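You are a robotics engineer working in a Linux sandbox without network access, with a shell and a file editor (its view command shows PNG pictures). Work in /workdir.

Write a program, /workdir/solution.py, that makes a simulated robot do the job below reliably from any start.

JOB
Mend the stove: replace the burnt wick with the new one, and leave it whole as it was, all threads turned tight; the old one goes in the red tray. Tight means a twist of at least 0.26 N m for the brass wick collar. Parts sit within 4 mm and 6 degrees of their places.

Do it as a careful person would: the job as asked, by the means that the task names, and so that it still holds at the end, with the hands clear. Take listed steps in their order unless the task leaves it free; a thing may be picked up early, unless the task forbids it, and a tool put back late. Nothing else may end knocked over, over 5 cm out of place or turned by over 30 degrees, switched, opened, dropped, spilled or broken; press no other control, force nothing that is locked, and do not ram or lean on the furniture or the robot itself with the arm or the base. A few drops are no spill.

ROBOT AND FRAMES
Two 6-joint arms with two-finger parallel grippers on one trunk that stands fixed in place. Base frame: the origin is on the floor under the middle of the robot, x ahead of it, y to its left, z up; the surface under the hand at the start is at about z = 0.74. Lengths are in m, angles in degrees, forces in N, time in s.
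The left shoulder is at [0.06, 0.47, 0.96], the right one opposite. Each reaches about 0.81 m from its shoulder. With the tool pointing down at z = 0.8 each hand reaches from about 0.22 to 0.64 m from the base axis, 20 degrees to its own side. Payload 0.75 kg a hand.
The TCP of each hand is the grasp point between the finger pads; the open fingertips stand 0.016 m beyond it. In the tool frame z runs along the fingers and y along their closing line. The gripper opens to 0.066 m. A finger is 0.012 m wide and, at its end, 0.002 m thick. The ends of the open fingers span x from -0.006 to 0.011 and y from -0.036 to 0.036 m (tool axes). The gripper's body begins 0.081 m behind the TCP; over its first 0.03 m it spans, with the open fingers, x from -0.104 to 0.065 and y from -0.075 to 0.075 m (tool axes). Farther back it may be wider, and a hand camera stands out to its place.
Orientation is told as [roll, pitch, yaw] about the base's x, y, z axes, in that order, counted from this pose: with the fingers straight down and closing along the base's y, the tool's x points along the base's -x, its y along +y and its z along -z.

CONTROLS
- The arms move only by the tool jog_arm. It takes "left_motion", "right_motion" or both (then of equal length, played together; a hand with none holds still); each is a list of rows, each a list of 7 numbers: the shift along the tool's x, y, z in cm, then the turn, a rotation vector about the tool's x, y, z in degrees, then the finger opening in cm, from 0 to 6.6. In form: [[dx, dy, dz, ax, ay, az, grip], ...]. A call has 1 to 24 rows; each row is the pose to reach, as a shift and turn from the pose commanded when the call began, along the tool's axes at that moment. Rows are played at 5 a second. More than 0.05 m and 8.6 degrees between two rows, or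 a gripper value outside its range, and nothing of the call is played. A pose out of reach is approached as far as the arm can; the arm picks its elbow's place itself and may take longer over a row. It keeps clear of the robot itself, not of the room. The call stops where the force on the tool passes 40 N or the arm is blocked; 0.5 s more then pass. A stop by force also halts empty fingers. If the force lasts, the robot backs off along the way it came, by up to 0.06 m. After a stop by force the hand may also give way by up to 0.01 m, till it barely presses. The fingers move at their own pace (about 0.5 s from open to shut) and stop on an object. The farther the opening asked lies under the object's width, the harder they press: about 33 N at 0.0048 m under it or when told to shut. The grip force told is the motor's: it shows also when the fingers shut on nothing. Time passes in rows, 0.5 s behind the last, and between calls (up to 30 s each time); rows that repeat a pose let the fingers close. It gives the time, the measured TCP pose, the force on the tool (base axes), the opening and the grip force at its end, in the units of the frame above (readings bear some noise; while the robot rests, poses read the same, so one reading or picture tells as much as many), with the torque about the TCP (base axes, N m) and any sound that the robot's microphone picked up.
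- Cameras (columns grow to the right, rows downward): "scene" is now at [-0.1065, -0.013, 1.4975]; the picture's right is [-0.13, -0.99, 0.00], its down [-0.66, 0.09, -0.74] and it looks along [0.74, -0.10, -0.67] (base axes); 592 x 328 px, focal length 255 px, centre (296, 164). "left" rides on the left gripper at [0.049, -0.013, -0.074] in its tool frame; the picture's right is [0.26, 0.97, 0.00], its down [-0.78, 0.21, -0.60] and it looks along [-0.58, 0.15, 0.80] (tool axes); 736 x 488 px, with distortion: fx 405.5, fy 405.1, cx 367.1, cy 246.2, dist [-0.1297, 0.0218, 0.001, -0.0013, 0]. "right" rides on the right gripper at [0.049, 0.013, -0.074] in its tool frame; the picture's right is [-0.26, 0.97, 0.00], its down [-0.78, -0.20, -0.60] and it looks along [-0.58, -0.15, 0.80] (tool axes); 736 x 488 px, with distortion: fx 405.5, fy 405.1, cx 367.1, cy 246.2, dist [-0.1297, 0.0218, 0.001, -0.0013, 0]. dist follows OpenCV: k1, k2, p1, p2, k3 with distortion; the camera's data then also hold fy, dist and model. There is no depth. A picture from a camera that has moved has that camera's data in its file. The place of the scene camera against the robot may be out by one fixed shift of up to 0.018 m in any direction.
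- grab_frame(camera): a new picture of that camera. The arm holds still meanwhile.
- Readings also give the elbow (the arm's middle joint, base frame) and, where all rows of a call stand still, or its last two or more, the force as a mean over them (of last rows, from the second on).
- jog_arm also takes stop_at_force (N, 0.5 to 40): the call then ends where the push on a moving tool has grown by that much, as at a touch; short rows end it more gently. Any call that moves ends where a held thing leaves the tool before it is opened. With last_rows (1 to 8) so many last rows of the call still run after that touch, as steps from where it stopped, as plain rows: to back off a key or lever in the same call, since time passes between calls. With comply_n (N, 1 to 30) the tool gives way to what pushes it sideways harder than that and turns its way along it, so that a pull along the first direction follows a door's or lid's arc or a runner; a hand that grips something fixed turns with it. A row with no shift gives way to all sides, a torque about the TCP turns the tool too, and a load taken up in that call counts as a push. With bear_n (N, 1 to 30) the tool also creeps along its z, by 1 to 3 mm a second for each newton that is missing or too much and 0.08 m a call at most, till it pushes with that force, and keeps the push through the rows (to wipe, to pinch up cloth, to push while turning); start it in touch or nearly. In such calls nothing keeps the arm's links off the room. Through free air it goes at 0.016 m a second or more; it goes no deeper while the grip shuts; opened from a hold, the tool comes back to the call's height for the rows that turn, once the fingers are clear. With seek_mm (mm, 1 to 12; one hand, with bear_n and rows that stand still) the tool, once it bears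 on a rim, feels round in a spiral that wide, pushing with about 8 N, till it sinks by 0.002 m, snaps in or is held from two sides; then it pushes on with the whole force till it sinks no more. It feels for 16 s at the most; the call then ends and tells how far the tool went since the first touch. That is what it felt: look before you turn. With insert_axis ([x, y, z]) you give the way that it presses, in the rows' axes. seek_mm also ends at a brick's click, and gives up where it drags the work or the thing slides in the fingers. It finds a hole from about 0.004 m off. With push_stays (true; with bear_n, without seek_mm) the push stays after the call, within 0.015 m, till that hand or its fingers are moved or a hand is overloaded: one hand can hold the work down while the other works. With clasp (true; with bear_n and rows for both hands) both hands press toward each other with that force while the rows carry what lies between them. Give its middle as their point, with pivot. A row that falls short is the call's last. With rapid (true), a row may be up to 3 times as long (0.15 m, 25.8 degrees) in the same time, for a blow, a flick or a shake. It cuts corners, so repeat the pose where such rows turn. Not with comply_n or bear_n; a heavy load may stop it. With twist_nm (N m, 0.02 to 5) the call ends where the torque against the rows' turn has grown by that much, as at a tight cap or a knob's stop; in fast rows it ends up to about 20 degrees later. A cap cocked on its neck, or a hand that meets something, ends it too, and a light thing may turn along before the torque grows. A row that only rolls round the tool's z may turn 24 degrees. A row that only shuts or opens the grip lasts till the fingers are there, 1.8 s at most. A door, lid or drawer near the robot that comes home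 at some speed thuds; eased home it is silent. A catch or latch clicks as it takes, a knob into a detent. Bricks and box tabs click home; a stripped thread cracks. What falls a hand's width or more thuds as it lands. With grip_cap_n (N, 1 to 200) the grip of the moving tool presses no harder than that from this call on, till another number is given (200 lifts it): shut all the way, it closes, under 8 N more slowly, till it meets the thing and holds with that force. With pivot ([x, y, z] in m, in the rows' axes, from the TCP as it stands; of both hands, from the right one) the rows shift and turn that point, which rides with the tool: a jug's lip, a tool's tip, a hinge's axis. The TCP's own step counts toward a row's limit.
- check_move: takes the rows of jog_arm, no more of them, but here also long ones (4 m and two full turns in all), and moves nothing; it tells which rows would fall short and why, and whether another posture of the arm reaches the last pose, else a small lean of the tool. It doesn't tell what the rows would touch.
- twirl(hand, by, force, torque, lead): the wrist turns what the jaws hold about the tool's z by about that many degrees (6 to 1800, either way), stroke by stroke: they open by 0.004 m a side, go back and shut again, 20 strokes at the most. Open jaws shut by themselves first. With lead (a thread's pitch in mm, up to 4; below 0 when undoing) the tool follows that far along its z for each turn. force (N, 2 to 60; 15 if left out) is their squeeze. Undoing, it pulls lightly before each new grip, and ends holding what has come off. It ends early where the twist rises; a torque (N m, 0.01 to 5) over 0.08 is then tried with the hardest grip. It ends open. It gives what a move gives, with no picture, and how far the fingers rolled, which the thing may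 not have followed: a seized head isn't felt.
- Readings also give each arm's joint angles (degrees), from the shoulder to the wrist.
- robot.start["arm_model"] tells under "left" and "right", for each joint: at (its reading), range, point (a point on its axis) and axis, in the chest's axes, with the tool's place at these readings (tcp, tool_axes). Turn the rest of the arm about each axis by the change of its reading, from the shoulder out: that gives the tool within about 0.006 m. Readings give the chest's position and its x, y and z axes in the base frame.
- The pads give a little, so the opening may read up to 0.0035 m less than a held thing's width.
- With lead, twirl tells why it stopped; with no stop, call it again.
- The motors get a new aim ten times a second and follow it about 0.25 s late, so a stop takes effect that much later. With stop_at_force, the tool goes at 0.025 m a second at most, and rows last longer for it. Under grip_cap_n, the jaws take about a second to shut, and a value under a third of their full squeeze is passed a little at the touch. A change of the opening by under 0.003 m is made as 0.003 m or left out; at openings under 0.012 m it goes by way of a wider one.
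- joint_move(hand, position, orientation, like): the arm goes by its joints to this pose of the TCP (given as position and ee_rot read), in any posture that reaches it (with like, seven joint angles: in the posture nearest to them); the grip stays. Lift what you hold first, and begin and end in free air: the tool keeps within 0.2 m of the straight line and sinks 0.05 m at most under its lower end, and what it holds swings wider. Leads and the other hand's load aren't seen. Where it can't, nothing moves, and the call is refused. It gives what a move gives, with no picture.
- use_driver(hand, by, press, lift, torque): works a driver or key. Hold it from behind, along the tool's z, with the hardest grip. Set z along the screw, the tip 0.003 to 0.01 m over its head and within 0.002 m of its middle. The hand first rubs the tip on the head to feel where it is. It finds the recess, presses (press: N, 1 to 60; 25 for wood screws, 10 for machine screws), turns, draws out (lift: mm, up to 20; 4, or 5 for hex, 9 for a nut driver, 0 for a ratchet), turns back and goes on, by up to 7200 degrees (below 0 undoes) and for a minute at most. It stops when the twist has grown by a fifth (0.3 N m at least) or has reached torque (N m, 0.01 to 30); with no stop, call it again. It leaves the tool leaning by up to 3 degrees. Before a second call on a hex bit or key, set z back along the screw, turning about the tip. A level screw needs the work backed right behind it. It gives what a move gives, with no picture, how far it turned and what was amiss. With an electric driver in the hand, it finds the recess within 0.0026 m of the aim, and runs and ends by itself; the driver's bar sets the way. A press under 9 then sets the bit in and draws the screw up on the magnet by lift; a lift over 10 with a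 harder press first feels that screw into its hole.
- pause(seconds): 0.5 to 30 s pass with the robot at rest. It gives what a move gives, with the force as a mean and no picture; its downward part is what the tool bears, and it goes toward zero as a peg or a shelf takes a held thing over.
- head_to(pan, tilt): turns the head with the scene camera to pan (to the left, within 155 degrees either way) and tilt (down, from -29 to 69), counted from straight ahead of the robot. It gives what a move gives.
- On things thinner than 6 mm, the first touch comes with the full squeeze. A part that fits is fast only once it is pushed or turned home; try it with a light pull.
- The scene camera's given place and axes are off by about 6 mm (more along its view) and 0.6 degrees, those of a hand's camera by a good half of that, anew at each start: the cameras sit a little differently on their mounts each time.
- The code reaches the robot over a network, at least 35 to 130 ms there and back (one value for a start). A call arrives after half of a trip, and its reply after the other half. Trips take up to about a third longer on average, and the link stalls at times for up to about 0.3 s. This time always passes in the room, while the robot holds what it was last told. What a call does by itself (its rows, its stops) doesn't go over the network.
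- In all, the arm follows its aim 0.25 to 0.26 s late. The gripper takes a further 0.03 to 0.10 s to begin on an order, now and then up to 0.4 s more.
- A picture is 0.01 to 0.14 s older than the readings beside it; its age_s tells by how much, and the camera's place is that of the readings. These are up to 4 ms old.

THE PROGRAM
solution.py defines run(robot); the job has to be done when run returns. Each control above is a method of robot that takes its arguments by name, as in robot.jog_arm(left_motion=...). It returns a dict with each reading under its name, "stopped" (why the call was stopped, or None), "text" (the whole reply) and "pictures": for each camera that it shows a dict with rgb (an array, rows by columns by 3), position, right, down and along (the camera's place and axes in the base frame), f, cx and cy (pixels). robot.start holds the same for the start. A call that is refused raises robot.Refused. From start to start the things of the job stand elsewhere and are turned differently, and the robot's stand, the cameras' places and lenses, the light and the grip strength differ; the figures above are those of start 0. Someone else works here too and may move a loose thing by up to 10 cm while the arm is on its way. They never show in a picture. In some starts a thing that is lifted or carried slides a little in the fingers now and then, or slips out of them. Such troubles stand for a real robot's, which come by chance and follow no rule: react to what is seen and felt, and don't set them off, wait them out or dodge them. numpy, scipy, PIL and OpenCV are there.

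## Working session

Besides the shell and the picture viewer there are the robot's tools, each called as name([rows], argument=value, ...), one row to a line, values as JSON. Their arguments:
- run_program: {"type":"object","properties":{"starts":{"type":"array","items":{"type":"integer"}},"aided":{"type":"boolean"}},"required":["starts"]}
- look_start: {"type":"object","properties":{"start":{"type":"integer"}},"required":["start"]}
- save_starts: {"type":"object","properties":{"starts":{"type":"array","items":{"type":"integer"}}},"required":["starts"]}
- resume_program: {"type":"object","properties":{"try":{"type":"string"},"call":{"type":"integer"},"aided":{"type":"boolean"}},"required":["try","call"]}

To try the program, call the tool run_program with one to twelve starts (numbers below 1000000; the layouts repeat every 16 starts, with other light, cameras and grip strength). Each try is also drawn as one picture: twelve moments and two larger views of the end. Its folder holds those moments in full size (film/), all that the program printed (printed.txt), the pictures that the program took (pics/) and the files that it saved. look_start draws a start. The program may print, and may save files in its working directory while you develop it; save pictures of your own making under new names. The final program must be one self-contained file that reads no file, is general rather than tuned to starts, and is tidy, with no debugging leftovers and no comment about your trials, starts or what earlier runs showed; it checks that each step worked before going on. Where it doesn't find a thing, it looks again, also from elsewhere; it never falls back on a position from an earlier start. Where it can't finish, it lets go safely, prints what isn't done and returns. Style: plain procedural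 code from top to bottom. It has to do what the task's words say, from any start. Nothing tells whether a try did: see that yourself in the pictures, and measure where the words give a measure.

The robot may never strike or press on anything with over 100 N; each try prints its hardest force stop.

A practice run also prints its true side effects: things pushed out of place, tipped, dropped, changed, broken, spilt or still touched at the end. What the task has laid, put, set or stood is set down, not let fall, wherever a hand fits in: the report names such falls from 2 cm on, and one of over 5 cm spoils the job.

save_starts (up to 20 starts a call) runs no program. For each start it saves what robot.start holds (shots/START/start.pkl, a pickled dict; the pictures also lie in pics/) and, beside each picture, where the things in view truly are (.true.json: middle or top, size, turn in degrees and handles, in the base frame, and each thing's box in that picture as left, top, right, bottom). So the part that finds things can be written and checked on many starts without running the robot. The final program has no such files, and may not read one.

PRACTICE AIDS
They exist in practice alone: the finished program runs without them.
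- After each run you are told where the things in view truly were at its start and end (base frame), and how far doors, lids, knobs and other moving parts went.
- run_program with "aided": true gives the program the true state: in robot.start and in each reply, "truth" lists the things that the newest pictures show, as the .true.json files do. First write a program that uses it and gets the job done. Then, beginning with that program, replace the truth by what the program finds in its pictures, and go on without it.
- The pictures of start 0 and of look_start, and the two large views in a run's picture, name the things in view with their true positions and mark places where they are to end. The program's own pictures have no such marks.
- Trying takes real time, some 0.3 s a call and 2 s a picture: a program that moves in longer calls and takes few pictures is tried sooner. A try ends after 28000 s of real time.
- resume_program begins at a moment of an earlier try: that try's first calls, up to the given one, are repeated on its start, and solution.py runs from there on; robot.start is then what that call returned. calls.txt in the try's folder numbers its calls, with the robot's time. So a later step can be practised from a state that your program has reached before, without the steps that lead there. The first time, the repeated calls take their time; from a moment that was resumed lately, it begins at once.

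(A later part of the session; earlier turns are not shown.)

```bash
cd /workdir && wc -l src/*.py && cat src/10_head.py src/20_vis.py
```

```text
   35 src/10_head.py
  323 src/20_vis.py
  152 src/30_things.py
   44 src/40_kin.py
  296 src/50_move.py
  427 src/60_see.py
  175 src/65_plan.py
  256 src/70_carry.py
  199 src/80_job.py
 1907 total
"""Replaces the wick of a paraffin stove.

The stove and its parts are found by laying the edges of solid models on the camera pictures. The arm
is calibrated on the stove, and every grasp and every fit is aimed by a fresh look of the hand camera.
"""
from itertools import chain, islice, product

import cv2
import numpy as np
from numpy.linalg import inv, norm
from scipy.ndimage import maximum_filter
from scipy.optimize import least_squares
from scipy.spatial import ConvexHull
from scipy.spatial.distance import cdist
from scipy.spatial.transform import Rotation


class Record:
    """A bundle of named values."""

    def __init__(self, **values):
        vars(self).update(values)


class Trouble(Exception):
    """A step that did not work and may be tried again."""


class GiveUp(Exception):
    """Something that keeps the job from being finished."""


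world = Record()


# ---------------------------------------------------------------- poses

def pose(position=(0, 0, 0), turn=(0, 0, 0)):
    """4x4 pose from a position and a rotation (matrix, or rotation vector in degrees)."""
    out = np.eye(4)
    turn = np.asarray(turn, float)
    out[:3, :3] = turn if turn.ndim == 2 else Rotation.from_rotvec(turn, degrees=True).as_matrix()
    out[:3, 3] = position
    return out


def apply(frame, points):
    return np.asarray(points, float) @ frame[:3, :3].T + frame[:3, 3]


def turn_of(frame):
    return Rotation.from_matrix(frame[:3, :3]).as_rotvec(degrees=True)


def unit(vectors):
    return vectors / (norm(vectors, axis=-1, keepdims=True) + 1e-12)


def raised(frame, height):
    return pose((0, 0, height)) @ frame


def backed(frame, distance):
    return frame @ pose((0, 0, -distance))


def spun(frame, degrees):
    return frame @ pose(turn=(0, 0, degrees))


def tilt_of(frame):
    return np.degrees(np.arccos(np.clip(frame[2, 2], -1, 1)))


def bearing(vector):
    return np.degrees(np.arctan2(vector[1], vector[0]))


def toward(degrees):
    return np.array([np.cos(np.radians(degrees)), np.sin(np.radians(degrees)), 0])


def turn_about(axis, start, end):
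    """Degrees about axis from a direction at right angles to it toward another."""
    return np.degrees(np.arctan2(np.cross(start, end) @ axis, start @ end))


def square(count):
    """The points of a square grid, from -count to count."""
    line = np.arange(-count, count + 1.0)
    return np.stack([*np.meshgrid(line, line), np.zeros((len(line),) * 2)], -1)


def gap_between(frame, goal):
    """Shift (m) and turn (degrees) that take frame to goal, in the base's axes."""
    return goal[:3, 3] - frame[:3, 3], turn_of(goal @ inv(frame))


# ---------------------------------------------------------------- solids

COLOURS = dict(table=(135, 135, 135), green=(78, 145, 112), cream=(200, 190, 160), black=(26, 26, 28),
               brass=(165, 120, 40), steel=(125, 125, 128), iron=(95, 88, 85), white=(250, 245, 235),
               red=(150, 25, 20), brown=(85, 50, 30), beige=(135, 128, 108), pit=(20, 18, 15), unknown=(np.nan,) * 3)


def turned(*profile, at=np.eye(4)):
    """Solid of revolution from (radius mm, height mm, colour of the face up to the next point)."""
    points = np.array([p[:2] for p in profile], float) / 1000
    step, level = np.diff(points, axis=0), (points[:, 1].min() + points[:, 1].max()) / 2
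    return dict(at=at, points=points, normals=unit(np.c_[step[:, 1], -step[:, 0]]),
                middle=(0, 0, level), size=norm(points - (0, level), axis=1).max(),
                colours=np.array([COLOURS[p[2]] for p in profile[:-1]], float))


def hull(corners, colour, at=np.eye(4)):
    """Convex solid from its corners in mm."""
    shape = ConvexHull(np.array(corners, float) / 1000)
    edges = sorted(tuple(np.intersect1d(shape.simplices[a], shape.simplices[b]))
                   for a in range(len(shape.simplices)) for b in shape.neighbors[a]
                   if a < b and shape.equations[a, :3] @ shape.equations[b, :3] < 0.99)
    middle = shape.points.mean(0)
    return dict(at=at, planes=np.unique(shape.equations.round(7), axis=0), edges=shape.points[np.array(edges)],
                middle=middle, size=norm(shape.points - middle, axis=1).max(), colour=np.array(COLOURS[colour], float))


def box(xs, ys, zs, colour, at=np.eye(4)):
    return hull([(x, y, z) for x in xs for y in ys for z in zs], colour, at)


def panel(radius, outline, colour):
    """A patch on the -x side of an upright cylinder, from the (degrees, height) of one half's corners."""
    return hull([r * toward(180 + side * angle) + (0, 0, z)
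                 for angle, z in outline for side in (1, -1) for r in (radius, radius - 3)], colour)


def moved(frame, solids):
    return [dict(solid, at=frame @ solid['at']) for solid in solids]


def hit_turned(solid, eye, rays):
    """Depth, normal and colour where rays meet a solid of revolution, in its own frame."""
    (r0, z0), (r1, z1) = solid['points'][:-1].T, solid['points'][1:].T
    dx, dy, dz = rays.T[:, :, None]
    flat = np.abs(z1 - z0) < 1e-6
    slope = (r1 - r0) / np.where(flat, 1, z1 - z0)
    reach = r0 + slope * (eye[2] - z0)
    a = dx * dx + dy * dy - (slope * dz) ** 2
    b = eye[0] * dx + eye[1] * dy - reach * slope * dz
    c = eye[0] ** 2 + eye[1] ** 2 - reach ** 2
    with np.errstate(invalid='ignore', divide='ignore'):
        root = np.sqrt(b * b - a * c)
        depths = np.full(a.shape, np.inf)
        for t in ((-b - root) / a, (-b + root) / a):
            z = eye[2] + t * dz
            depths = np.where(~flat & (t > 0) & (t < depths) & ((z - z0) * (z - z1) <= 0), t, depths)
        t = (z0 - eye[2]) / dz
        r = np.hypot(eye[0] + t * dx, eye[1] + t * dy)
        depths = np.where(flat & (t > 0) & ((r - r0) * (r - r1) <= 0), t, depths)
    face, depth = depths.argmin(1), depths.min(1)
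    outward = unit((eye + np.minimum(depth, 9)[:, None] * rays)[:, :2])
    normals = solid['normals'][face]
    return depth, np.c_[outward * normals[:, :1], normals[:, 1]], solid['colours'][face]


def hit_hull(solid, eye, rays):
    """Depth, normal and colour where rays meet a convex solid, in its own frame."""
    planes = solid['planes']
    rate = rays @ planes[:, :3].T
    t = -(planes[:, :3] @ eye + planes[:, 3]) / np.where(np.abs(rate) < 1e-9, 1e-9, rate)
    entries = np.where(rate < 0, t, -np.inf)
    enter, leave = entries.max(1), np.where(rate >= 0, t, np.inf).min(1)
    depth = np.where((enter < leave) & (leave > 0), np.maximum(enter, 0), np.inf)
    return depth, planes[entries.argmax(1), :3], np.tile(solid['colour'], (len(rays), 1))


def cast(solids, rays, up):
    """Depth and shaded colour seen along rays; solids, rays and up are in the camera's frame."""
    depth = np.full(len(rays), np.inf)
    colour = np.tile(np.array(COLOURS['table'], float), (len(rays), 1))
    directions = unit(rays)
    for solid in solids:
        axes, middle = solid['at'][:3, :3], apply(solid['at'], solid['middle'])
        near = np.flatnonzero(middle @ middle - (directions @ middle) ** 2 < solid['size'] ** 2)
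        if len(near):
            hit = hit_turned if 'points' in solid else hit_hull
            d, normals, c = hit(solid, -solid['at'][:3, 3] @ axes, rays[near] @ axes)
            nearer = d < depth[near]
            depth[near[nearer]] = d[nearer]
            colour[near[nearer]] = (c * (0.65 + 0.35 * (normals @ (up @ axes)))[:, None])[nearer]
    return depth, colour


def edge_points(solid, spacing):
    """Points and tangents on a solid's creases and outline, about `spacing` radians of view apart."""
    frame = solid['at']
    eye = -frame[:3, 3] @ frame[:3, :3]
    points, tangents, lines = [], [], list(solid.get('edges', []))
    if 'points' in solid:
        for r, z in dict.fromkeys(map(tuple, solid['points'])):
            if r > 0:
                count = int(np.clip(2 * np.pi * r / (spacing * norm(eye - (0, 0, z))), 16, 200))
                angle = np.arange(count) * 2 * np.pi / count
                points.append(np.c_[r * np.cos(angle), r * np.sin(angle), np.full(count, z)])
                tangents.append(np.c_[-np.sin(angle), np.cos(angle), np.zeros(count)])
        for (r0, z0), (r1, z1), (nr, nz) in zip(solid['points'], solid['points'][1:], solid['normals']):
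            cosine = (nr * r0 + nz * (z0 - eye[2])) / (nr * norm(eye[:2]) + 1e-12)
            if abs(cosine) < 1:
                for angle in np.arctan2(eye[1], eye[0]) + np.array([-1, 1]) * np.arccos(cosine):
                    lines.append(np.array([[r * np.cos(angle), r * np.sin(angle), z] for r, z in ((r0, z0), (r1, z1))]))
    for a, b in lines:
        across = norm(np.cross(unit(a - eye), unit(b - eye)))
        count = int(round(across / spacing))
        if count:
            points.append(a + (b - a) * ((np.arange(count) + 0.5) / count)[:, None])
            tangents.append(np.tile(unit(b - a), (count, 1)))
    if not points:
        return np.zeros((0, 3)), np.zeros((0, 3))
    return apply(frame, np.vstack(points)), np.vstack(tangents) @ frame[:3, :3].T


# ---------------------------------------------------------------- pictures

OPPONENT = np.array([[1 / 3, 1 / 3, 1 / 3], [-1.2, 1.2, 0], [0.6, 0.6, -1.2]])


def prepare(picture):
    """Adds the lens data and colour gradients that edge fitting needs."""
    rgb = np.asarray(picture['rgb'], np.float32)
    view = dict(rgb=rgb, focal=np.array([picture['f'], picture.get('fy', picture['f'])]),
                centre=np.array([picture['cx'], picture['cy']]), dist=np.array(picture.get('dist', np.zeros(5)), float))
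    light = cv2.GaussianBlur(rgb.mean(2), (0, 0), 8)[..., None] + 0.25 * np.percentile(rgb, 75)
    for name, blur in (('fine', 0.9), ('coarse', 2.2)):
        smooth = cv2.GaussianBlur(rgb, (0, 0), blur) @ OPPONENT.T.astype(np.float32)
        view[name] = [g * (2.5 * blur + 1) / light for g in np.gradient(smooth, axis=(1, 0))]
    return view


def project(view, points):
    xy = points[..., :2] / np.maximum(points[..., 2:], 1e-3)
    x, y = xy[..., 0], xy[..., 1]
    k1, k2, p1, p2, k3 = view['dist']
    rr = np.minimum(x * x + y * y, 2.5)
    radial = 1 + rr * (k1 + rr * (k2 + rr * k3))
    bent = np.stack([x * radial + 2 * p1 * x * y + p2 * (rr + 2 * x * x),
                     y * radial + 2 * p2 * x * y + p1 * (rr + 2 * y * y)], -1)
    return bent * view['focal'] + view['centre']


def in_picture(view, pixels, margin=3):
    height, width = view['rgb'].shape[:2]
    return ((pixels > margin) & (pixels < np.array([width, height]) - 1 - margin)).all(-1)


def visible_edges(view, solids, others, up, gap=7):
    """The edge points of solids that should show: 3D point, normal in the picture, expected colour step."""
    found = [edge_points(solid, gap / view['focal'][0]) for solid in solids]
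    points, tangents = (np.vstack(part) for part in zip(*found))
    pixels = project(view, points)
    keep = in_picture(view, pixels) & (points[:, 2] > 0.02)
    points, tangents, pixels = points[keep], tangents[keep], pixels[keep]
    normals = unit(project(view, points + 1e-4 * tangents) - pixels) @ [[0, 1], [-1, 0]]
    rays = points / points[:, 2:]
    aside = np.c_[normals * np.minimum(1.2 / view['focal'], 0.0012 / points[:, 2:]), np.zeros(len(points))]
    keep = cast(solids + others, rays, up)[0] > points[:, 2] - 0.0015
    points, normals, rays, aside = points[keep], normals[keep], rays[keep], aside[keep]
    colour = cast(solids + others, np.vstack([rays + aside, rays - aside]), up)[1].reshape(2, -1, 3)
    step = (colour[0] - colour[1]) @ OPPONENT.T / (colour.mean((0, 2)) + 35)[:, None]
    keep = norm(step, axis=1) > 0.2
    return points[keep], normals[keep], unit(step[keep])


def response(view, scale, pixels, normals, steps):
    """How strongly the picture shows the expected colour step across each edge point (rows) at its pixels."""
    x, y = np.ascontiguousarray(np.moveaxis(pixels, -1, 0), np.float32)
    gx, gy = ((cv2.remap(g, x, y, cv2.INTER_LINEAR) * steps[:, None]).sum(-1) for g in view[scale])
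    across = gx * normals[:, :1] + gy * normals[:, 1:]
    along = gy * normals[:, :1] - gx * normals[:, 1:]
    return across - 0.7 * np.abs(along)


def freedoms(frame, shifts, turns):
    """One-sigma displacements (m, degrees) along and about a frame's axes, as twists."""
    axes, origin = frame[:3, :3].T, frame[:3, 3]
    twists = [np.r_[s * axis, 0, 0, 0] for s, axis in zip(np.broadcast_to(shifts, 3), axes) if s]
    twists += [np.radians(s) * np.r_[np.cross(origin, axis), axis]
               for s, axis in zip(np.broadcast_to(turns, 3), axes) if s]
    return np.array(twists).reshape(-1, 6)


def displacement(free, amounts, pivot):
    """The rigid motion that these amounts of the freedoms make, exact at the pivot."""
    twist = amounts @ free
    turn = Rotation.from_rotvec(twist[3:]).as_matrix()
    return pose(pivot + twist[:3] + np.cross(twist[3:], pivot) - turn @ pivot, turn)


def image_motion(view, points, free):
    """Pixels that each point moves per unit of each freedom."""
    shifted = points + 1e-3 * (free[:, None, :3] + np.cross(free[:, None, 3:], points))
    return np.moveaxis(project(view, shifted) - project(view, points), 0, -1) * 1e3


def refine(view, solids, others, up, free, pivot, amounts, reaches):
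    """Pulls the model's edges onto the picture's; gives the amounts, the share that matched and its count."""
    share, count, spread = 0.0, 0, np.eye(len(free))
    for reach in reaches:
        motion = displacement(free, amounts, pivot)
        points, normals, steps = visible_edges(view, moved(motion, solids), others, up)
        if len(points) < 8:
            return amounts, 0.0, 0, spread
        offsets = np.linspace(-reach, reach, 2 * int(max(2 * reach, 6)) + 1)
        pixels = project(view, points)
        profile = response(view, 'coarse' if reach > 7 else 'fine',
                           pixels[:, None] + offsets[:, None] * normals[:, None], normals, steps)
        peaks = np.where((profile[:, 1:-1] >= profile[:, :-2]) & (profile[:, 1:-1] > profile[:, 2:]), profile[:, 1:-1], 0)
        best = (np.sqrt(np.maximum(peaks, 0)) * np.exp(-0.5 * (offsets[1:-1] / reach) ** 2)).argmax(1)
        rows = np.arange(len(points))
        before, at, after = (profile[rows, best + k] for k in range(3))
        between = np.clip(0.5 * (before - after) / np.minimum(before - 2 * at + after, -1e-6), -1, 1)
        miss = offsets[best + 1] + between * (offsets[1] - offsets[0])
        strength = np.clip((peaks[rows, best] - 0.03) / 0.15, 0, 1)
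        slopes = np.einsum('nak,na->nk', image_motion(view, points, free), normals)
        change, width = np.zeros(len(free)), max(0.6, reach / 4)
        for _ in range(6):
            weights = strength / (1 + ((miss - slopes @ change) / width) ** 2) ** 2 / (2 * width) ** 2
            spread = inv(slopes.T @ (weights[:, None] * slopes) + np.eye(len(free)))
            change = spread @ (slopes.T @ (weights * miss) - amounts)
        amounts = amounts + change
        matched = strength * np.exp(-0.5 * ((miss - slopes @ change) / 1.0) ** 2)
        share, count = matched.mean(), matched.sum()
    return amounts, share, count, spread


def fit(view, solids, others, up, free, pivot, tries=3):
    """The displacement within the freedoms that lays the solids on the picture (all in the camera's frame)."""
    points, normals, steps = visible_edges(view, solids, others, up)
    if len(points) < 8:
        return dict(motion=np.eye(4), share=0.0, count=0, amounts=np.zeros(len(free)))
    pick = np.linspace(0, len(points) - 1, min(len(points), 250)).astype(int)
    points, normals, steps = points[pick], normals[pick], steps[pick]
    slopes = image_motion(view, points, free)
    drift = slopes.mean(0)
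    scatter = drift @ drift.T + np.eye(2)
    span = np.clip(3 * np.sqrt(np.diag(scatter)), 3, 110)
    grid = np.stack(np.meshgrid(*(np.arange(-(s // 3), s // 3 + 1) * 3 for s in span)), -1)
    shifts = grid.reshape(-1, 2)
    guesses = shifts @ inv(scatter) @ drift
    pixels = project(view, points)[:, None] + np.einsum('nak,gk->nga', slopes, guesses)
    scores = np.tanh(response(view, 'coarse', pixels, normals, steps) / 0.2).mean(0)
    scores = (scores - 0.004 * (guesses ** 2).sum(1)).reshape(grid.shape[:2])
    tops = np.flatnonzero(scores == maximum_filter(scores, 3))
    results = [refine(view, solids, others, up, free, pivot, guesses[k], (10, 7, 4))
               for k in tops[np.argsort(-scores.ravel()[tops])][:tries]]
    amounts = max(results, key=lambda r: r[1] - 0.002 * r[0] @ r[0])[0]
    amounts, share, count, spread = refine(view, solids, others, up, free, pivot, amounts, (5, 3, 2.5, 2))
    return dict(motion=displacement(free, amounts, pivot), share=share, count=count, amounts=amounts, spread=spread)
```

```bash
cd /workdir && cat src/30_things.py src/40_kin.py
```

```text
# ---------------------------------------------------------------- the things of the job

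# Shapes are in mm, with z up from the tank's foot as the stove stands whole.
TANK = [turned((80, 9, 'green'), (86, 12, 'cream'), (86, 16, 'green'), (85, 17, 'green'), (85, 45, 'green'),
               (81.3, 52, 'green'), (74, 55, 'green'), (63.7, 55, 'green'), (63.7, 63, 'green'), (0, 63)),
        turned((0, 105.3, 'brass'), (10.8, 105.3, 'brass'), (10.8, 109.3, 'brass'), (0, 109.3),
               at=pose((0, 0, 0.0384), (0, -90, 0))),
        turned((0, -7.5, 'brass'), (11.8, -7.5, 'brass'), (11.8, 0, 'brass'), (0, 0),
               at=pose(turn=(0, 0, -55.2)) @ pose((-0.0983, 0, 0.0467), (0, -60, 0)))]
TUBE = [turned((25.4, 63, 'brass'), (25.4, 73.3, 'brass'), (24, 75, 'brass'), (15.3, 75, 'brass'),
               (15.3, 115.3, 'brass'), (12.7, 118, 'brass'), (10, 118, 'brass'), (8.4, 116.5, 'pit'),
               (8.4, 90, 'pit'), (0, 90))]
OLD_WICK = [turned((23.6, 75, 'steel'), (23.6, 80.3, 'steel'), (19.8, 80.3, 'brown'), (19.8, 111.3, 'black'),
                   (19.8, 121, 'black'), (16.3, 121, 'black'), (16.3, 75, 'steel'), (23.6, 75))]
NEW_WICK = [turned((23.6, 75, 'iron'), (23.6, 80.3, 'steel'), (19.9, 80.3, 'white'), (19.9, 121, 'white'),
                   (16.3, 121, 'iron'), (16.3, 75, 'steel'), (23.6, 75))]
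COLLAR = [turned((29, 64, 'brass'), (29, 85, 'brass'), (24.2, 85.8, 'brass'), (24.2, 115, 'brass'),
                 (20.9, 115, 'brown'), (20.9, 82, 'brown'), (26, 82, 'brown'), (26, 64, 'brass'), (29, 64))]
SPREADER = [turned((0, 100.3, 'iron'), (7.4, 100.3, 'iron'), (7.4, 118, 'iron'), (13.4, 118, 'black'),
                   (13.4, 131, 'iron'), (22.5, 131, 'iron'), (22.5, 138, 'iron'), (12, 139.4, 'iron'), (0, 140))]
CONE = [turned((40, 63, 'steel'), (29, 120, 'steel'), (29.1, 145.3, 'steel'), (17.8, 145.3, 'pit'),
               (17.8, 143, 'pit'), (27, 143, 'pit'), (27, 120, 'pit'), (31, 67, 'steel'), (31, 63, 'steel'), (40, 63))]
CHIMNEY = [turned((69.1, 56, 'green'), (69.1, 61.2, 'cream'), (69.1, 141.6, 'green'), (69.1, 146.2, 'cream'),
                  (69.1, 152, 'cream'), (37, 152, 'black'), (37, 163, 'black'), (33.5, 163, 'unknown'),
                  (33.5, 150, 'unknown'), (0, 150, 'unknown'), (33.5, 150, 'beige'), (66, 150, 'cream'),
                  (66, 56, 'cream'), (69.1, 56))] + [
    box((-6.8, 6.8), (side * 66, side * 101.1), (107, 126.7), 'black') for side in (1, -1)] + [
    panel(70.0, [(21, 96), (21, 120), (15, 88), (15, 128), (5, 88), (5, 128)], 'brass'),
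    panel(70.5, [(17.3, 98), (17.3, 118), (13, 92), (13, 124), (4.5, 92), (4.5, 124)], 'black')]
PLATE = [turned((38.4, 152, 'green'), (82, 152, 'green'), (82, 172, 'green'), (76.1, 172, 'unknown'),
                (76.1, 159.4, 'unknown'), (72, 159.4, 'green'), (38.4, 159.4, 'green'), (38.4, 152))]
REST = [turned((75.6, 159, 'black'), (75.6, 165.4, 'black'), (65, 165.4, 'black'), (65, 159))] + [
    box((19.3, 74.2), (-3.8, 3.8), (165.4, 186.4), 'black', pose(turn=(0, 0, 45 + 90 * k))) for k in range(4)]
TRAY = [hull([(sx * (half - cut), sy * (half - 6 + cut), z) for half, z in ((51, 0), (55, 30)) for cut in (0, 6)
              for sx in (1, -1) for sy in (1, -1)], 'red')]


def new_thing(name, solids, foot, top, radius, period=0, floor=0):
    """A thing with its frame in the middle of its foot; it looks the same after `period` degrees (0: round)."""
    solids = moved(pose((0, 0, -foot / 1000)), solids)
    edges = [edge_points(solid, 0.004)[0] - (0, 0, 2) for solid in moved(pose((0, 0, 2)), solids)]
    return Record(name=name, solids=solids, points=np.vstack([np.zeros((1, 3))] + edges), seat=foot / 1000,
                  height=(top - foot) / 1000, radius=radius / 1000, period=period, floor=floor / 1000,
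                  frame=np.eye(4), known=False, fallen=False, on=None, guide=None)


def new_hold(height, width, opening, out=0, wall=False, leans=(10, 20, 30, 38, 45, 52)):
    """A way to take a part: at `height` mm and `out` mm from its axis, where it is `width` mm thick.

    The fingers open to `opening` cm; on a `wall` they close along the radius.
    The hand may lean about their closing line by one of `leans`.
    """
    return Record(height=height / 1000, width=width / 1000, opening=opening, out=out / 1000, wall=wall,
                  leans=(0, 20, -20, 35, -35, 50, -50) if wall else leans)


def new_part(thing, guide, entry, top, foot, squeeze=200):
    """Adds its holds from the top and from the foot, and the guide that centres it from `entry` mm above its seat."""
    vars(thing).update(guide=guide, entry=entry / 1000, top=top, foot=foot, squeeze=squeeze)
    return thing


def describe_things():
    w, steep = world, (0, 10, 20, 30, 38, 45, 52)
    w.tank = new_thing('tank', TANK, 0, 63, 110, period=360)
    w.tube = new_thing('wick tube', TUBE, 63, 118, 26)
    w.tray = new_thing('red tray', TRAY, 0, 30, 74, period=90, floor=4)
    w.old_wick, w.new_wick = (
        new_part(new_thing(name, solids, 75, 121, 24), w.tank, 43, new_hold(113, 38.6, 5.8),
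                 new_hold(78, 43.5, 6.4, leans=steep + (70, 90)), squeeze=20)
        for name, solids in (('burnt wick', OLD_WICK), ('new wick', NEW_WICK)))
    w.collar = new_part(new_thing('wick collar', COLLAR, 64, 115, 29), w.tank, 39,
                        new_hold(106, 46.3, 6.4, leans=steep), new_hold(70, 57, 6.6, leans=steep + (70, 90)))
    w.spreader = new_part(new_thing('flame spreader', SPREADER, 100.3, 140, 23), w.tank, 18,
                          new_hold(139, 43.7, 6.2), new_hold(101, 13.6, 4.0, leans=steep))
    w.cone = new_part(new_thing('burner cone', CONE, 63, 145.3, 40), w.tank, 20,
                      new_hold(140, 56.6, 6.6, leans=(15, 25, 35, 45, 52)),
                      new_hold(58, 8.5, 3.2, out=35.5, wall=True), squeeze=20)
    w.chimney = new_part(new_thing('chimney', CHIMNEY, 56, 163, 102, period=360), w.tank, 7,
                         new_hold(169, 3.7, 3.0, out=35, wall=True), new_hold(64, 3.1, 3.0, out=67.5, wall=True))
    w.plate = new_part(new_thing('top plate', PLATE, 152, 172, 82), w.chimney, 11,
                       new_hold(177, 5.1, 3.0, out=79, wall=True), new_hold(152.5, 43, 6.2, out=60.2, wall=True))
    w.rest = new_part(new_thing('pan rest', REST, 159, 187, 75, period=90), w.plate, 13,
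                      new_hold(184, 7.7, 3.0, out=32, leans=steep[:4]), new_hold(167, 7.7, 3.0, out=32, leans=steep[:4]))
    w.covers = [w.spreader, w.cone, w.chimney, w.plate, w.rest]
    w.things = [w.tank, w.tube, w.tray, w.old_wick, w.new_wick, w.collar] + w.covers
    for part in [w.tube, w.old_wick, w.collar] + w.covers:
        part.on, part.frame, part.known = part.guide or w.tank, pose((0, 0, part.seat)), True


def root(thing):
    """The thing at the bottom of the pile that a thing belongs to."""
    return thing if thing.on is None else root(thing.on)


def pile(thing):
    """A thing and all that rests on it."""
    return [thing] + [rider for other in world.things if other.on is thing for rider in pile(other)]


def pile_solids(thing):
    return [solid for other in pile(thing) for solid in moved(inv(thing.frame) @ other.frame, other.solids)]


def shift_pile(thing, frame):
    """Notes a new pose for a thing, taking along what rests on it."""
    motion = frame @ inv(thing.frame)
    for other in pile(thing):
        other.frame = motion @ other.frame


def middle_of(thing):
    return apply(thing.frame, (0, 0, thing.height / 2))


def top_of(thing):
    """The height of the pile on an upright thing."""
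    return max(other.frame[2, 3] + other.height for other in pile(thing))


def extent(thing, frame):
    """The upright cylinder round a thing in this pose: x, y, radius and bottom."""
    x, y, z = apply(frame, (0, 0, thing.height / 2))
    along, across = abs(frame[2, 2]), norm(frame[:2, 2])
    return x, y, np.hypot(thing.radius, across * thing.height / 2), z - along * thing.height / 2 - across * thing.radius


def holder(thing):
    return next((arm for arm in world.arms.values() if arm.held is thing), None)


def obstacles(without=None):
    """Points on the edges of the things that are in no hand; a lost thing is spread over where it may be."""
    clouds = []
    for thing in world.things:
        if thing is not without and not holder(thing):
            points = apply(thing.frame, thing.points)
            clouds.append(points if root(thing).known else (points[::7, None, None] + 0.045 * square(2)).reshape(-1, 3))
    return np.vstack(clouds)


def overlap(part, frame, around, margin=0.006):
    """How far a part at frame must rise to be above the table and the points that lie within margin of it."""
    x, y, radius, bottom = extent(part, frame)
    return around[norm(around[:, :2] - (x, y), axis=1) < radius + margin, 2].max(initial=world.table) - bottom


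def lose(thing, fallen):
    """Notes that a thing is not where it was thought to be."""
    thing.known, thing.fallen, thing.on = False, fallen, None


# ---------------------------------------------------------------- arm model

STRAIGHT_ELBOW = 13.0
ARM_LENGTH = 0.606      # from the shoulder to the wrist


def arm_links(start, hand):
    """The six joints' axes and the tool's pose at one set of joint angles, in the base frame."""
    model = start['arm_model'][hand]
    chest = pose(start['chest position'], Rotation.from_matrix(np.transpose(start['chest axes'])).as_matrix())
    real = [k for k, axis in enumerate(model['axis']) if norm(axis) > 0.5]
    tcp = pose(model['tcp'], Rotation.from_matrix(np.transpose(model['tool_axes'])).as_matrix())
    return dict(real=real, at=np.array(model['at'])[real], range=np.array(model['range'])[real],
                points=apply(chest, np.array(model['point'])[real]),
                axes=unit(np.array(model['axis'])[real]) @ chest[:3, :3].T, tool=chest @ tcp)


def forward(links, angles):
    """The tool's pose at these joint angles, with each joint's point and axis there."""
    turns = Rotation.from_rotvec(links['axes'] * (angles - links['at'])[:, None], degrees=True).as_matrix()
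    frame, points, axes = np.eye(4), [], []
    for point, axis, turn in zip(links['points'], links['axes'], turns):
        points.append(apply(frame, point))
        axes.append(frame[:3, :3] @ axis)
        frame = frame @ pose(point - turn @ point, turn)
    return frame @ links['tool'], np.array(points), np.array(axes)


def inverse(links, goal, angles):
    """Joint angles near the given ones that put the tool at goal; None if there are none."""
    angles = np.array(angles, float)
    for _ in range(30):
        frame, points, axes = forward(links, angles)
        shift, turn = gap_between(frame, goal)
        if norm(shift) < 2e-5 and norm(turn) < 0.01:
            return angles
        slopes = np.c_[np.cross(axes, frame[:3, 3] - points), 0.2 * axes].T
        step = np.degrees(np.linalg.solve(slopes.T @ slopes + 1e-6 * np.eye(6),
                                          slopes.T @ np.r_[shift, 0.2 * np.radians(turn)]))
        angles += step * min(1, 15 / np.abs(step).max())
        angles[2] = max(angles[2], STRAIGHT_ELBOW)
    return None
```

```bash
cd /workdir && cat src/50_move.py
```

```text
# ---------------------------------------------------------------- moving

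DOWN = np.diag([-1.0, 1.0, -1.0])                           # the tool's axes with the fingers straight down
FRICTION = np.array([0.30, 0.65, 0.35, 0.12, 0.15, 0.15])   # degrees by which a moving joint trails its command
SAG = np.array([0, 2.1, 1.7, 1.5, 1.5, 0])                  # degrees that a joint gives per metre of lever
SAG_FORCE = 10.0                                            # the load (N) at the tool that would give as much
OPEN = 6.6
CLEARANCE = 0.02


def read_pose(reply, hand):
    turn = Rotation.from_euler('xyz', reply[hand + '_ee_rot'], degrees=True).as_matrix()
    return pose(reply[hand + '_position'], turn @ DOWN)


def camera_pose(picture):
    axes = np.transpose([picture['right'], picture['down'], picture['along']])
    return pose(picture['position'], Rotation.from_matrix(axes).as_matrix())


def new_arm(start, hand):
    side = 1 if hand == 'left' else -1
    mount = inv(read_pose(start, hand)) @ camera_pose(start['pictures'][hand])
    mount[:3, 3] = 0.0486, -0.013 * side, -0.0743
    arm = Record(name=hand, side=side, links=arm_links(start, hand), mount=mount, offsets=np.zeros(6),
                 shift=np.zeros(3), calibrated=False, resting=False, opening=OPEN, held=None)
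    take_reading(arm, start)
    rebase(arm)
    return arm


def take_reading(arm, reply):
    """Notes the joint angles (refined by the finer pose reading), the finger gap and the torque."""
    angles = np.array(reply[arm.name + '_joint angles'])[arm.links['real']]
    frame, points, axes = forward(arm.links, angles)
    shift, turn = gap_between(frame, read_pose(reply, arm.name))
    slopes = np.c_[np.cross(axes, frame[:3, 3] - points), 0.5 * axes].T
    arm.angles = angles + np.degrees(np.linalg.solve(slopes.T @ slopes + 0.2 * np.eye(6),
                                                     slopes.T @ np.r_[shift, 0.5 * np.radians(turn)]))
    arm.gap = reply[arm.name + '_finger_gap']
    arm.torque = np.array(reply[arm.name + '_ft_torque'])
    if arm.held:
        arm.held.frame = tool(arm) @ inv(arm.grip)


def call(control, **arguments):
    """Uses a control of the robot and notes the readings of its reply."""
    try:
        reply = getattr(world.robot, control)(**arguments)
    except world.robot.Refused as refusal:
        raise Trouble(f'{control} was refused: {refusal}')
    for arm in world.arms.values():
        take_reading(arm, reply)
    return reply


def sag(arm, angles):
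    """Degrees by which each joint's command has to lead it against gravity, less what it is to push down."""
    frame, points, axes = forward(arm.links, angles)
    levers = (np.cross(frame[:3, 3] - points, [0, 0, 1.0]) * axes).sum(1)
    return levers * SAG * (1 - arm.push / SAG_FORCE) + arm.trim


def rebase(arm):
    """After a move that the robot ended by itself, takes the command to be where the arm rests."""
    arm.trim, arm.push = np.zeros(6), 0
    arm.command = arm.angles + sag(arm, arm.angles)
    arm.aim = arm.angles.copy()


def tool_at(arm, angles):
    return pose(arm.shift) @ forward(arm.links, angles + arm.offsets)[0]


def tool(arm):
    """Where the tool truly is, by the calibrated arm model."""
    return tool_at(arm, arm.angles)


def shoulder(arm):
    return arm.links['points'][1]


def heading_to(arm, place):
    return bearing(place - shoulder(arm))


def hand_pose(position, yaw=0.0, lean=0.0, spin=0.0):
    """Tool pose with the fingers leaning forward by `lean` toward the heading `yaw`, spun about themselves."""
    return pose(position, Rotation.from_euler('ZYZ', [yaw, -lean, spin], degrees=True).as_matrix() @ DOWN)


def angles_for(arm, goal, near):
    """The joint readings near these that put the tool at goal, or None if it is out of comfortable reach."""
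    angles = inverse(arm.links, pose(-arm.shift) @ goal, near + arm.offsets)
    if angles is None:
        return None
    angles = angles - arm.offsets
    low, high = arm.links['range'].T
    inside = np.all((angles > low + 3) & (angles < high - 3))
    return angles if inside and angles[2] > STRAIGHT_ELBOW + 6 and 8 < angles[4] < 119 else None


def posture(arm, goal):
    """Joint readings for goal with the elbow up and the wrist bent forward, or None."""
    wrist = apply(goal, (0, 0, -0.2)) - shoulder(arm)
    if norm(wrist) > ARM_LENGTH + 0.025:
        return None
    bend, drop = np.degrees(np.arccos([min(norm(wrist) / ARM_LENGTH, 0.99), wrist[2] / norm(wrist)]))
    seed = np.array([-arm.side * bearing(wrist), drop - bend - STRAIGHT_ELBOW, STRAIGHT_ELBOW + 2 * bend, 0, 90, 0])
    frame, _, axes = forward(arm.links, seed)
    seed[3] = turn_about(axes[3], frame[:3, 2], goal[:3, 2])
    seed[4] = np.degrees(np.arccos(np.clip(-arm.side * axes[3] @ goal[:3, 2], -1, 1)))
    frame, _, axes = forward(arm.links, seed)
    seed[5] = turn_about(axes[5], frame[:3, 0], goal[:3, 0])
    return angles_for(arm, goal, seed)


def reachable(arm, goal, spare=0.002):
    """Whether the tool gets there with so many metres to spare."""
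    beyond = pose(spare * toward(heading_to(arm, goal[:3, 3]))) @ goal
    return posture(arm, beyond) is not None and posture(arm, goal) is not None


def row_count(frame, goal, step):
    """How many rows of `step` metres, or of a turn to match, lie between two poses."""
    shift, turn = gap_between(frame, goal)
    return max(norm(shift) / step, norm(turn) / min(8, 280 * step))


def play(arm, commands, **options):
    """Sends joint commands as rows of jog_arm; gives why the robot stopped them, if it did."""
    queue = [arm.command]
    for angles in commands:
        count = row_count(forward(arm.links, queue[-1])[0], forward(arm.links, angles)[0], 0.045)
        queue.extend(np.linspace(queue[-1], angles, int(count) + 2)[1:])
    arm.resting = False
    for first in range(1, len(queue), 24):
        chunk = queue[first:first + 24]
        origin = inv(forward(arm.links, arm.command)[0])
        steps = [origin @ forward(arm.links, angles)[0] for angles in chunk]
        rows = [np.r_[100 * step[:3, 3], turn_of(step), arm.opening].tolist() for step in steps]
        reply = call('jog_arm', **{arm.name + '_motion': rows}, **options)
        arm.command = chunk[-1]
        stopped = reply['stopped'] or any('out of reach' in key for key in reply)
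        if stopped:
            call('pause', seconds=1)
            rebase(arm)
        check_hold(arm)
        if stopped:
            return stopped
    return None


def check_hold(arm):
    part = arm.held
    if part and arm.gap < arm.hold.width / 2:
        arm.held = None
        part.frame = raised(part.frame, min(0, overlap(part, part.frame, obstacles(part))))
        lose(part, fallen=True)
        raise Trouble(f'the {part.name} slipped out of the fingers')


def follow(arm, path, **options):
    """Plays a joint path, leading each joint by its friction, and leaves the command mid-way in the dead band."""
    ways = np.clip(np.diff(np.vstack([arm.angles, path[1:]]), axis=0) / 0.08, -1, 1)
    commands = [angles + sag(arm, angles) + FRICTION * way for angles, way in zip(path[1:], ways)]
    rest = path[-1] + sag(arm, path[-1])
    commands += [rest + FRICTION * np.where(ways[-1] < 0, -1, 1) * k for k in (1, 1, -0.9, -0.9, 0)]
    arm.aim = path[-1]
    return play(arm, commands, **options)


def settle(arm, within):
    """Corrects the command, ever more gently, till the tool is within so many metres of its aim."""
    for gain in (0.8, 0.5, 0.35, 0.25):
        shift, turn = gap_between(tool(arm), tool_at(arm, arm.aim))
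        if norm(shift * (1, 1, 0.6)) + 0.02 * np.radians(norm(turn)) < within:
            return
        arm.trim = np.clip(arm.trim + gain * (arm.aim - arm.angles), -4, 4)
        if follow(arm, np.array([arm.aim, arm.aim])):
            return


def move(arm, *goals, step=0.01, **options):
    """Straight moves of the tool through the goals, `step` metres a row; gives why they were stopped."""
    path = [arm.aim]
    for goal in goals:
        here = tool_at(arm, path[-1])
        shift, turn = gap_between(here, goal)
        count = int(row_count(here, goal, step)) + 1
        for k in np.arange(1, count + 1) / count:
            axes = pose(turn=k * turn)[:3, :3] @ here[:3, :3]
            path.append(angles_for(arm, pose(here[:3, 3] + k * shift, axes), path[-1]))
            if path[-1] is None:
                raise Trouble(f'the {arm.name} hand cannot reach {np.round(goal[:3, 3], 3)}')
    return follow(arm, np.array(path), **options)


def press(arm, force):
    """Pushes straight down with about so many newtons, till told otherwise."""
    arm.push = force
    play(arm, [arm.aim + sag(arm, arm.aim)] * 2)


def roll(arm, degrees, step=22.0, **options):
    """Turns the wrist alone, anticlockwise seen from behind the hand; gives why it was stopped."""
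    count = int(abs(degrees) / step) + 1
    for first in range(0, count, 22):
        turns = degrees / count * np.arange(1, min(count - first, 22) + 1)
        rows = [[0, 0, 0, 0, 0, -turn, arm.opening] for turn in np.r_[turns, turns[-1], turns[-1]]]
        stopped = call('jog_arm', **{arm.name + '_motion': rows}, **options)['stopped']
        arm.command, arm.aim = (angles + [0, 0, 0, 0, 0, arm.side * turns[-1]] for angles in (arm.command, arm.aim))
        if stopped:
            rebase(arm)
            return stopped
    return None


def set_fingers(arm, opening, force=200):
    arm.opening = opening
    play(arm, [arm.command] * 4, grip_cap_n=force)


def hand_balls(frame, opening):
    """Balls (x, y, z, radius) that take in the fingers, the gripper's body and its camera."""
    half = opening / 200
    balls = np.array([ball for side in (1, -1) for ball in (
        (0.003, side * half, 0.009, 0.008), (0.003, side * (half + 0.008), -0.02, 0.015),
        (0.003, side * (half + 0.014), -0.055, 0.025), (0, side * 0.05, -0.11, 0.033),
        (0.049, side * 0.013, -0.074, 0.018), (0.044, side * 0.015, -0.09, 0.022),
        (-0.08, side * 0.025, -0.105, 0.026), (0, 0, -0.16, 0.045))])
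    return np.c_[apply(frame, balls[:, :3]), balls[:, 3]]


def shortfall(arm, angles, opening, around, margin):
    """How far the arm at these angles must rise to clear the table and the points around it by margin."""
    frame, joints, _ = forward(arm.links, angles + arm.offsets)
    forearm = np.c_[np.linspace(joints[2], joints[4], 5) + arm.shift, [0.04] * 5]
    balls = np.vstack([hand_balls(pose(arm.shift) @ frame, opening), forearm])
    radii = balls[:, 3] + margin
    inside = radii[:, None] ** 2 - cdist(balls[:, :2], around[:, :2], 'sqeuclidean')
    over = np.where(inside > 0, around[:, 2] + np.sqrt(np.abs(inside)), 0).max(1)
    return (np.maximum(over, world.table + radii) - balls[:, 2]).max()


def rise_needed(arm, angles, around):
    """How far the arm at these angles, with what it holds, must rise to pass everything safely."""
    margin = CLEARANCE - 0.002
    rise = shortfall(arm, angles, max(arm.opening, 100 * arm.gap), around, margin)
    if arm.held:
        rise = max(rise, overlap(arm.held, tool_at(arm, angles) @ inv(arm.grip), around, margin) + margin)
    return rise


def travel(arm, goal):
    """Swings the arm to goal, clear of all known things; a load is kept as low as they allow."""
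    end = None if goal is None else posture(arm, goal)
    if end is None:
        raise Trouble(f'the {arm.name} hand cannot reach its next pose')
    path, around, load = np.linspace(arm.aim, end, 30), obstacles(), arm.held
    for sweep in range(3):
        places = np.array([tool_at(arm, angles)[:3, 3] for angles in path])
        rise = np.array([rise_needed(arm, angles, around) for angles in path])
        sinks = np.r_[False, [bool(load) and sweep == 0] * (len(path) - 2), False]
        needed = places[:, 2] + np.where(sinks, rise + 0.005, np.maximum(rise, 0))
        wanted = (needed - norm(places[:, None, :2] - places[:, :2], axis=2)).max(1)
        wanted = wanted if load else np.maximum(wanted, places[:, 2])
        swing = np.degrees((wanted - places[:, 2]) / norm((places - shoulder(arm))[:, :2], axis=1))
        path = path + np.outer(swing, [0, -1, 0, 0, 1, 0])
        path[:, 4] = np.clip(path[:, 4], 10, max(118, arm.aim[4]))
    path = np.vstack([arm.aim, path, end])
    frames = [tool_at(arm, angles) for angles in path]
    way = np.cumsum([0] + [row_count(a, b, 0.025 if load else 0.036) + 1e-6 for a, b in zip(frames, frames[1:])])
    pace = np.minimum(1, 0.4 * (1 + np.minimum(np.arange(int(way[-1]) + 3), np.arange(int(way[-1]) + 3)[::-1])))
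    marks = np.cumsum(np.r_[0, pace]) / pace.sum() * way[-1]
    if follow(arm, np.transpose([np.interp(marks, way, joint) for joint in path.T])):
        raise Trouble(f'the {arm.name} arm was stopped on its way')


def go_to_rest(arm):
    """Brings an empty hand to its own side, high up and out of the head camera's view of the table."""
    if not arm.resting:
        arm.opening = OPEN
        travel(arm, hand_pose(shoulder(arm) + (0.30, 0.03 * arm.side, 0.09), 0, 12))
        arm.resting = True


def other_arm(arm):
    return next(other for other in world.arms.values() if other is not arm)


def nearest_arm(thing):
    return min(world.arms.values(), key=lambda arm: norm(middle_of(thing) - shoulder(arm)))
```

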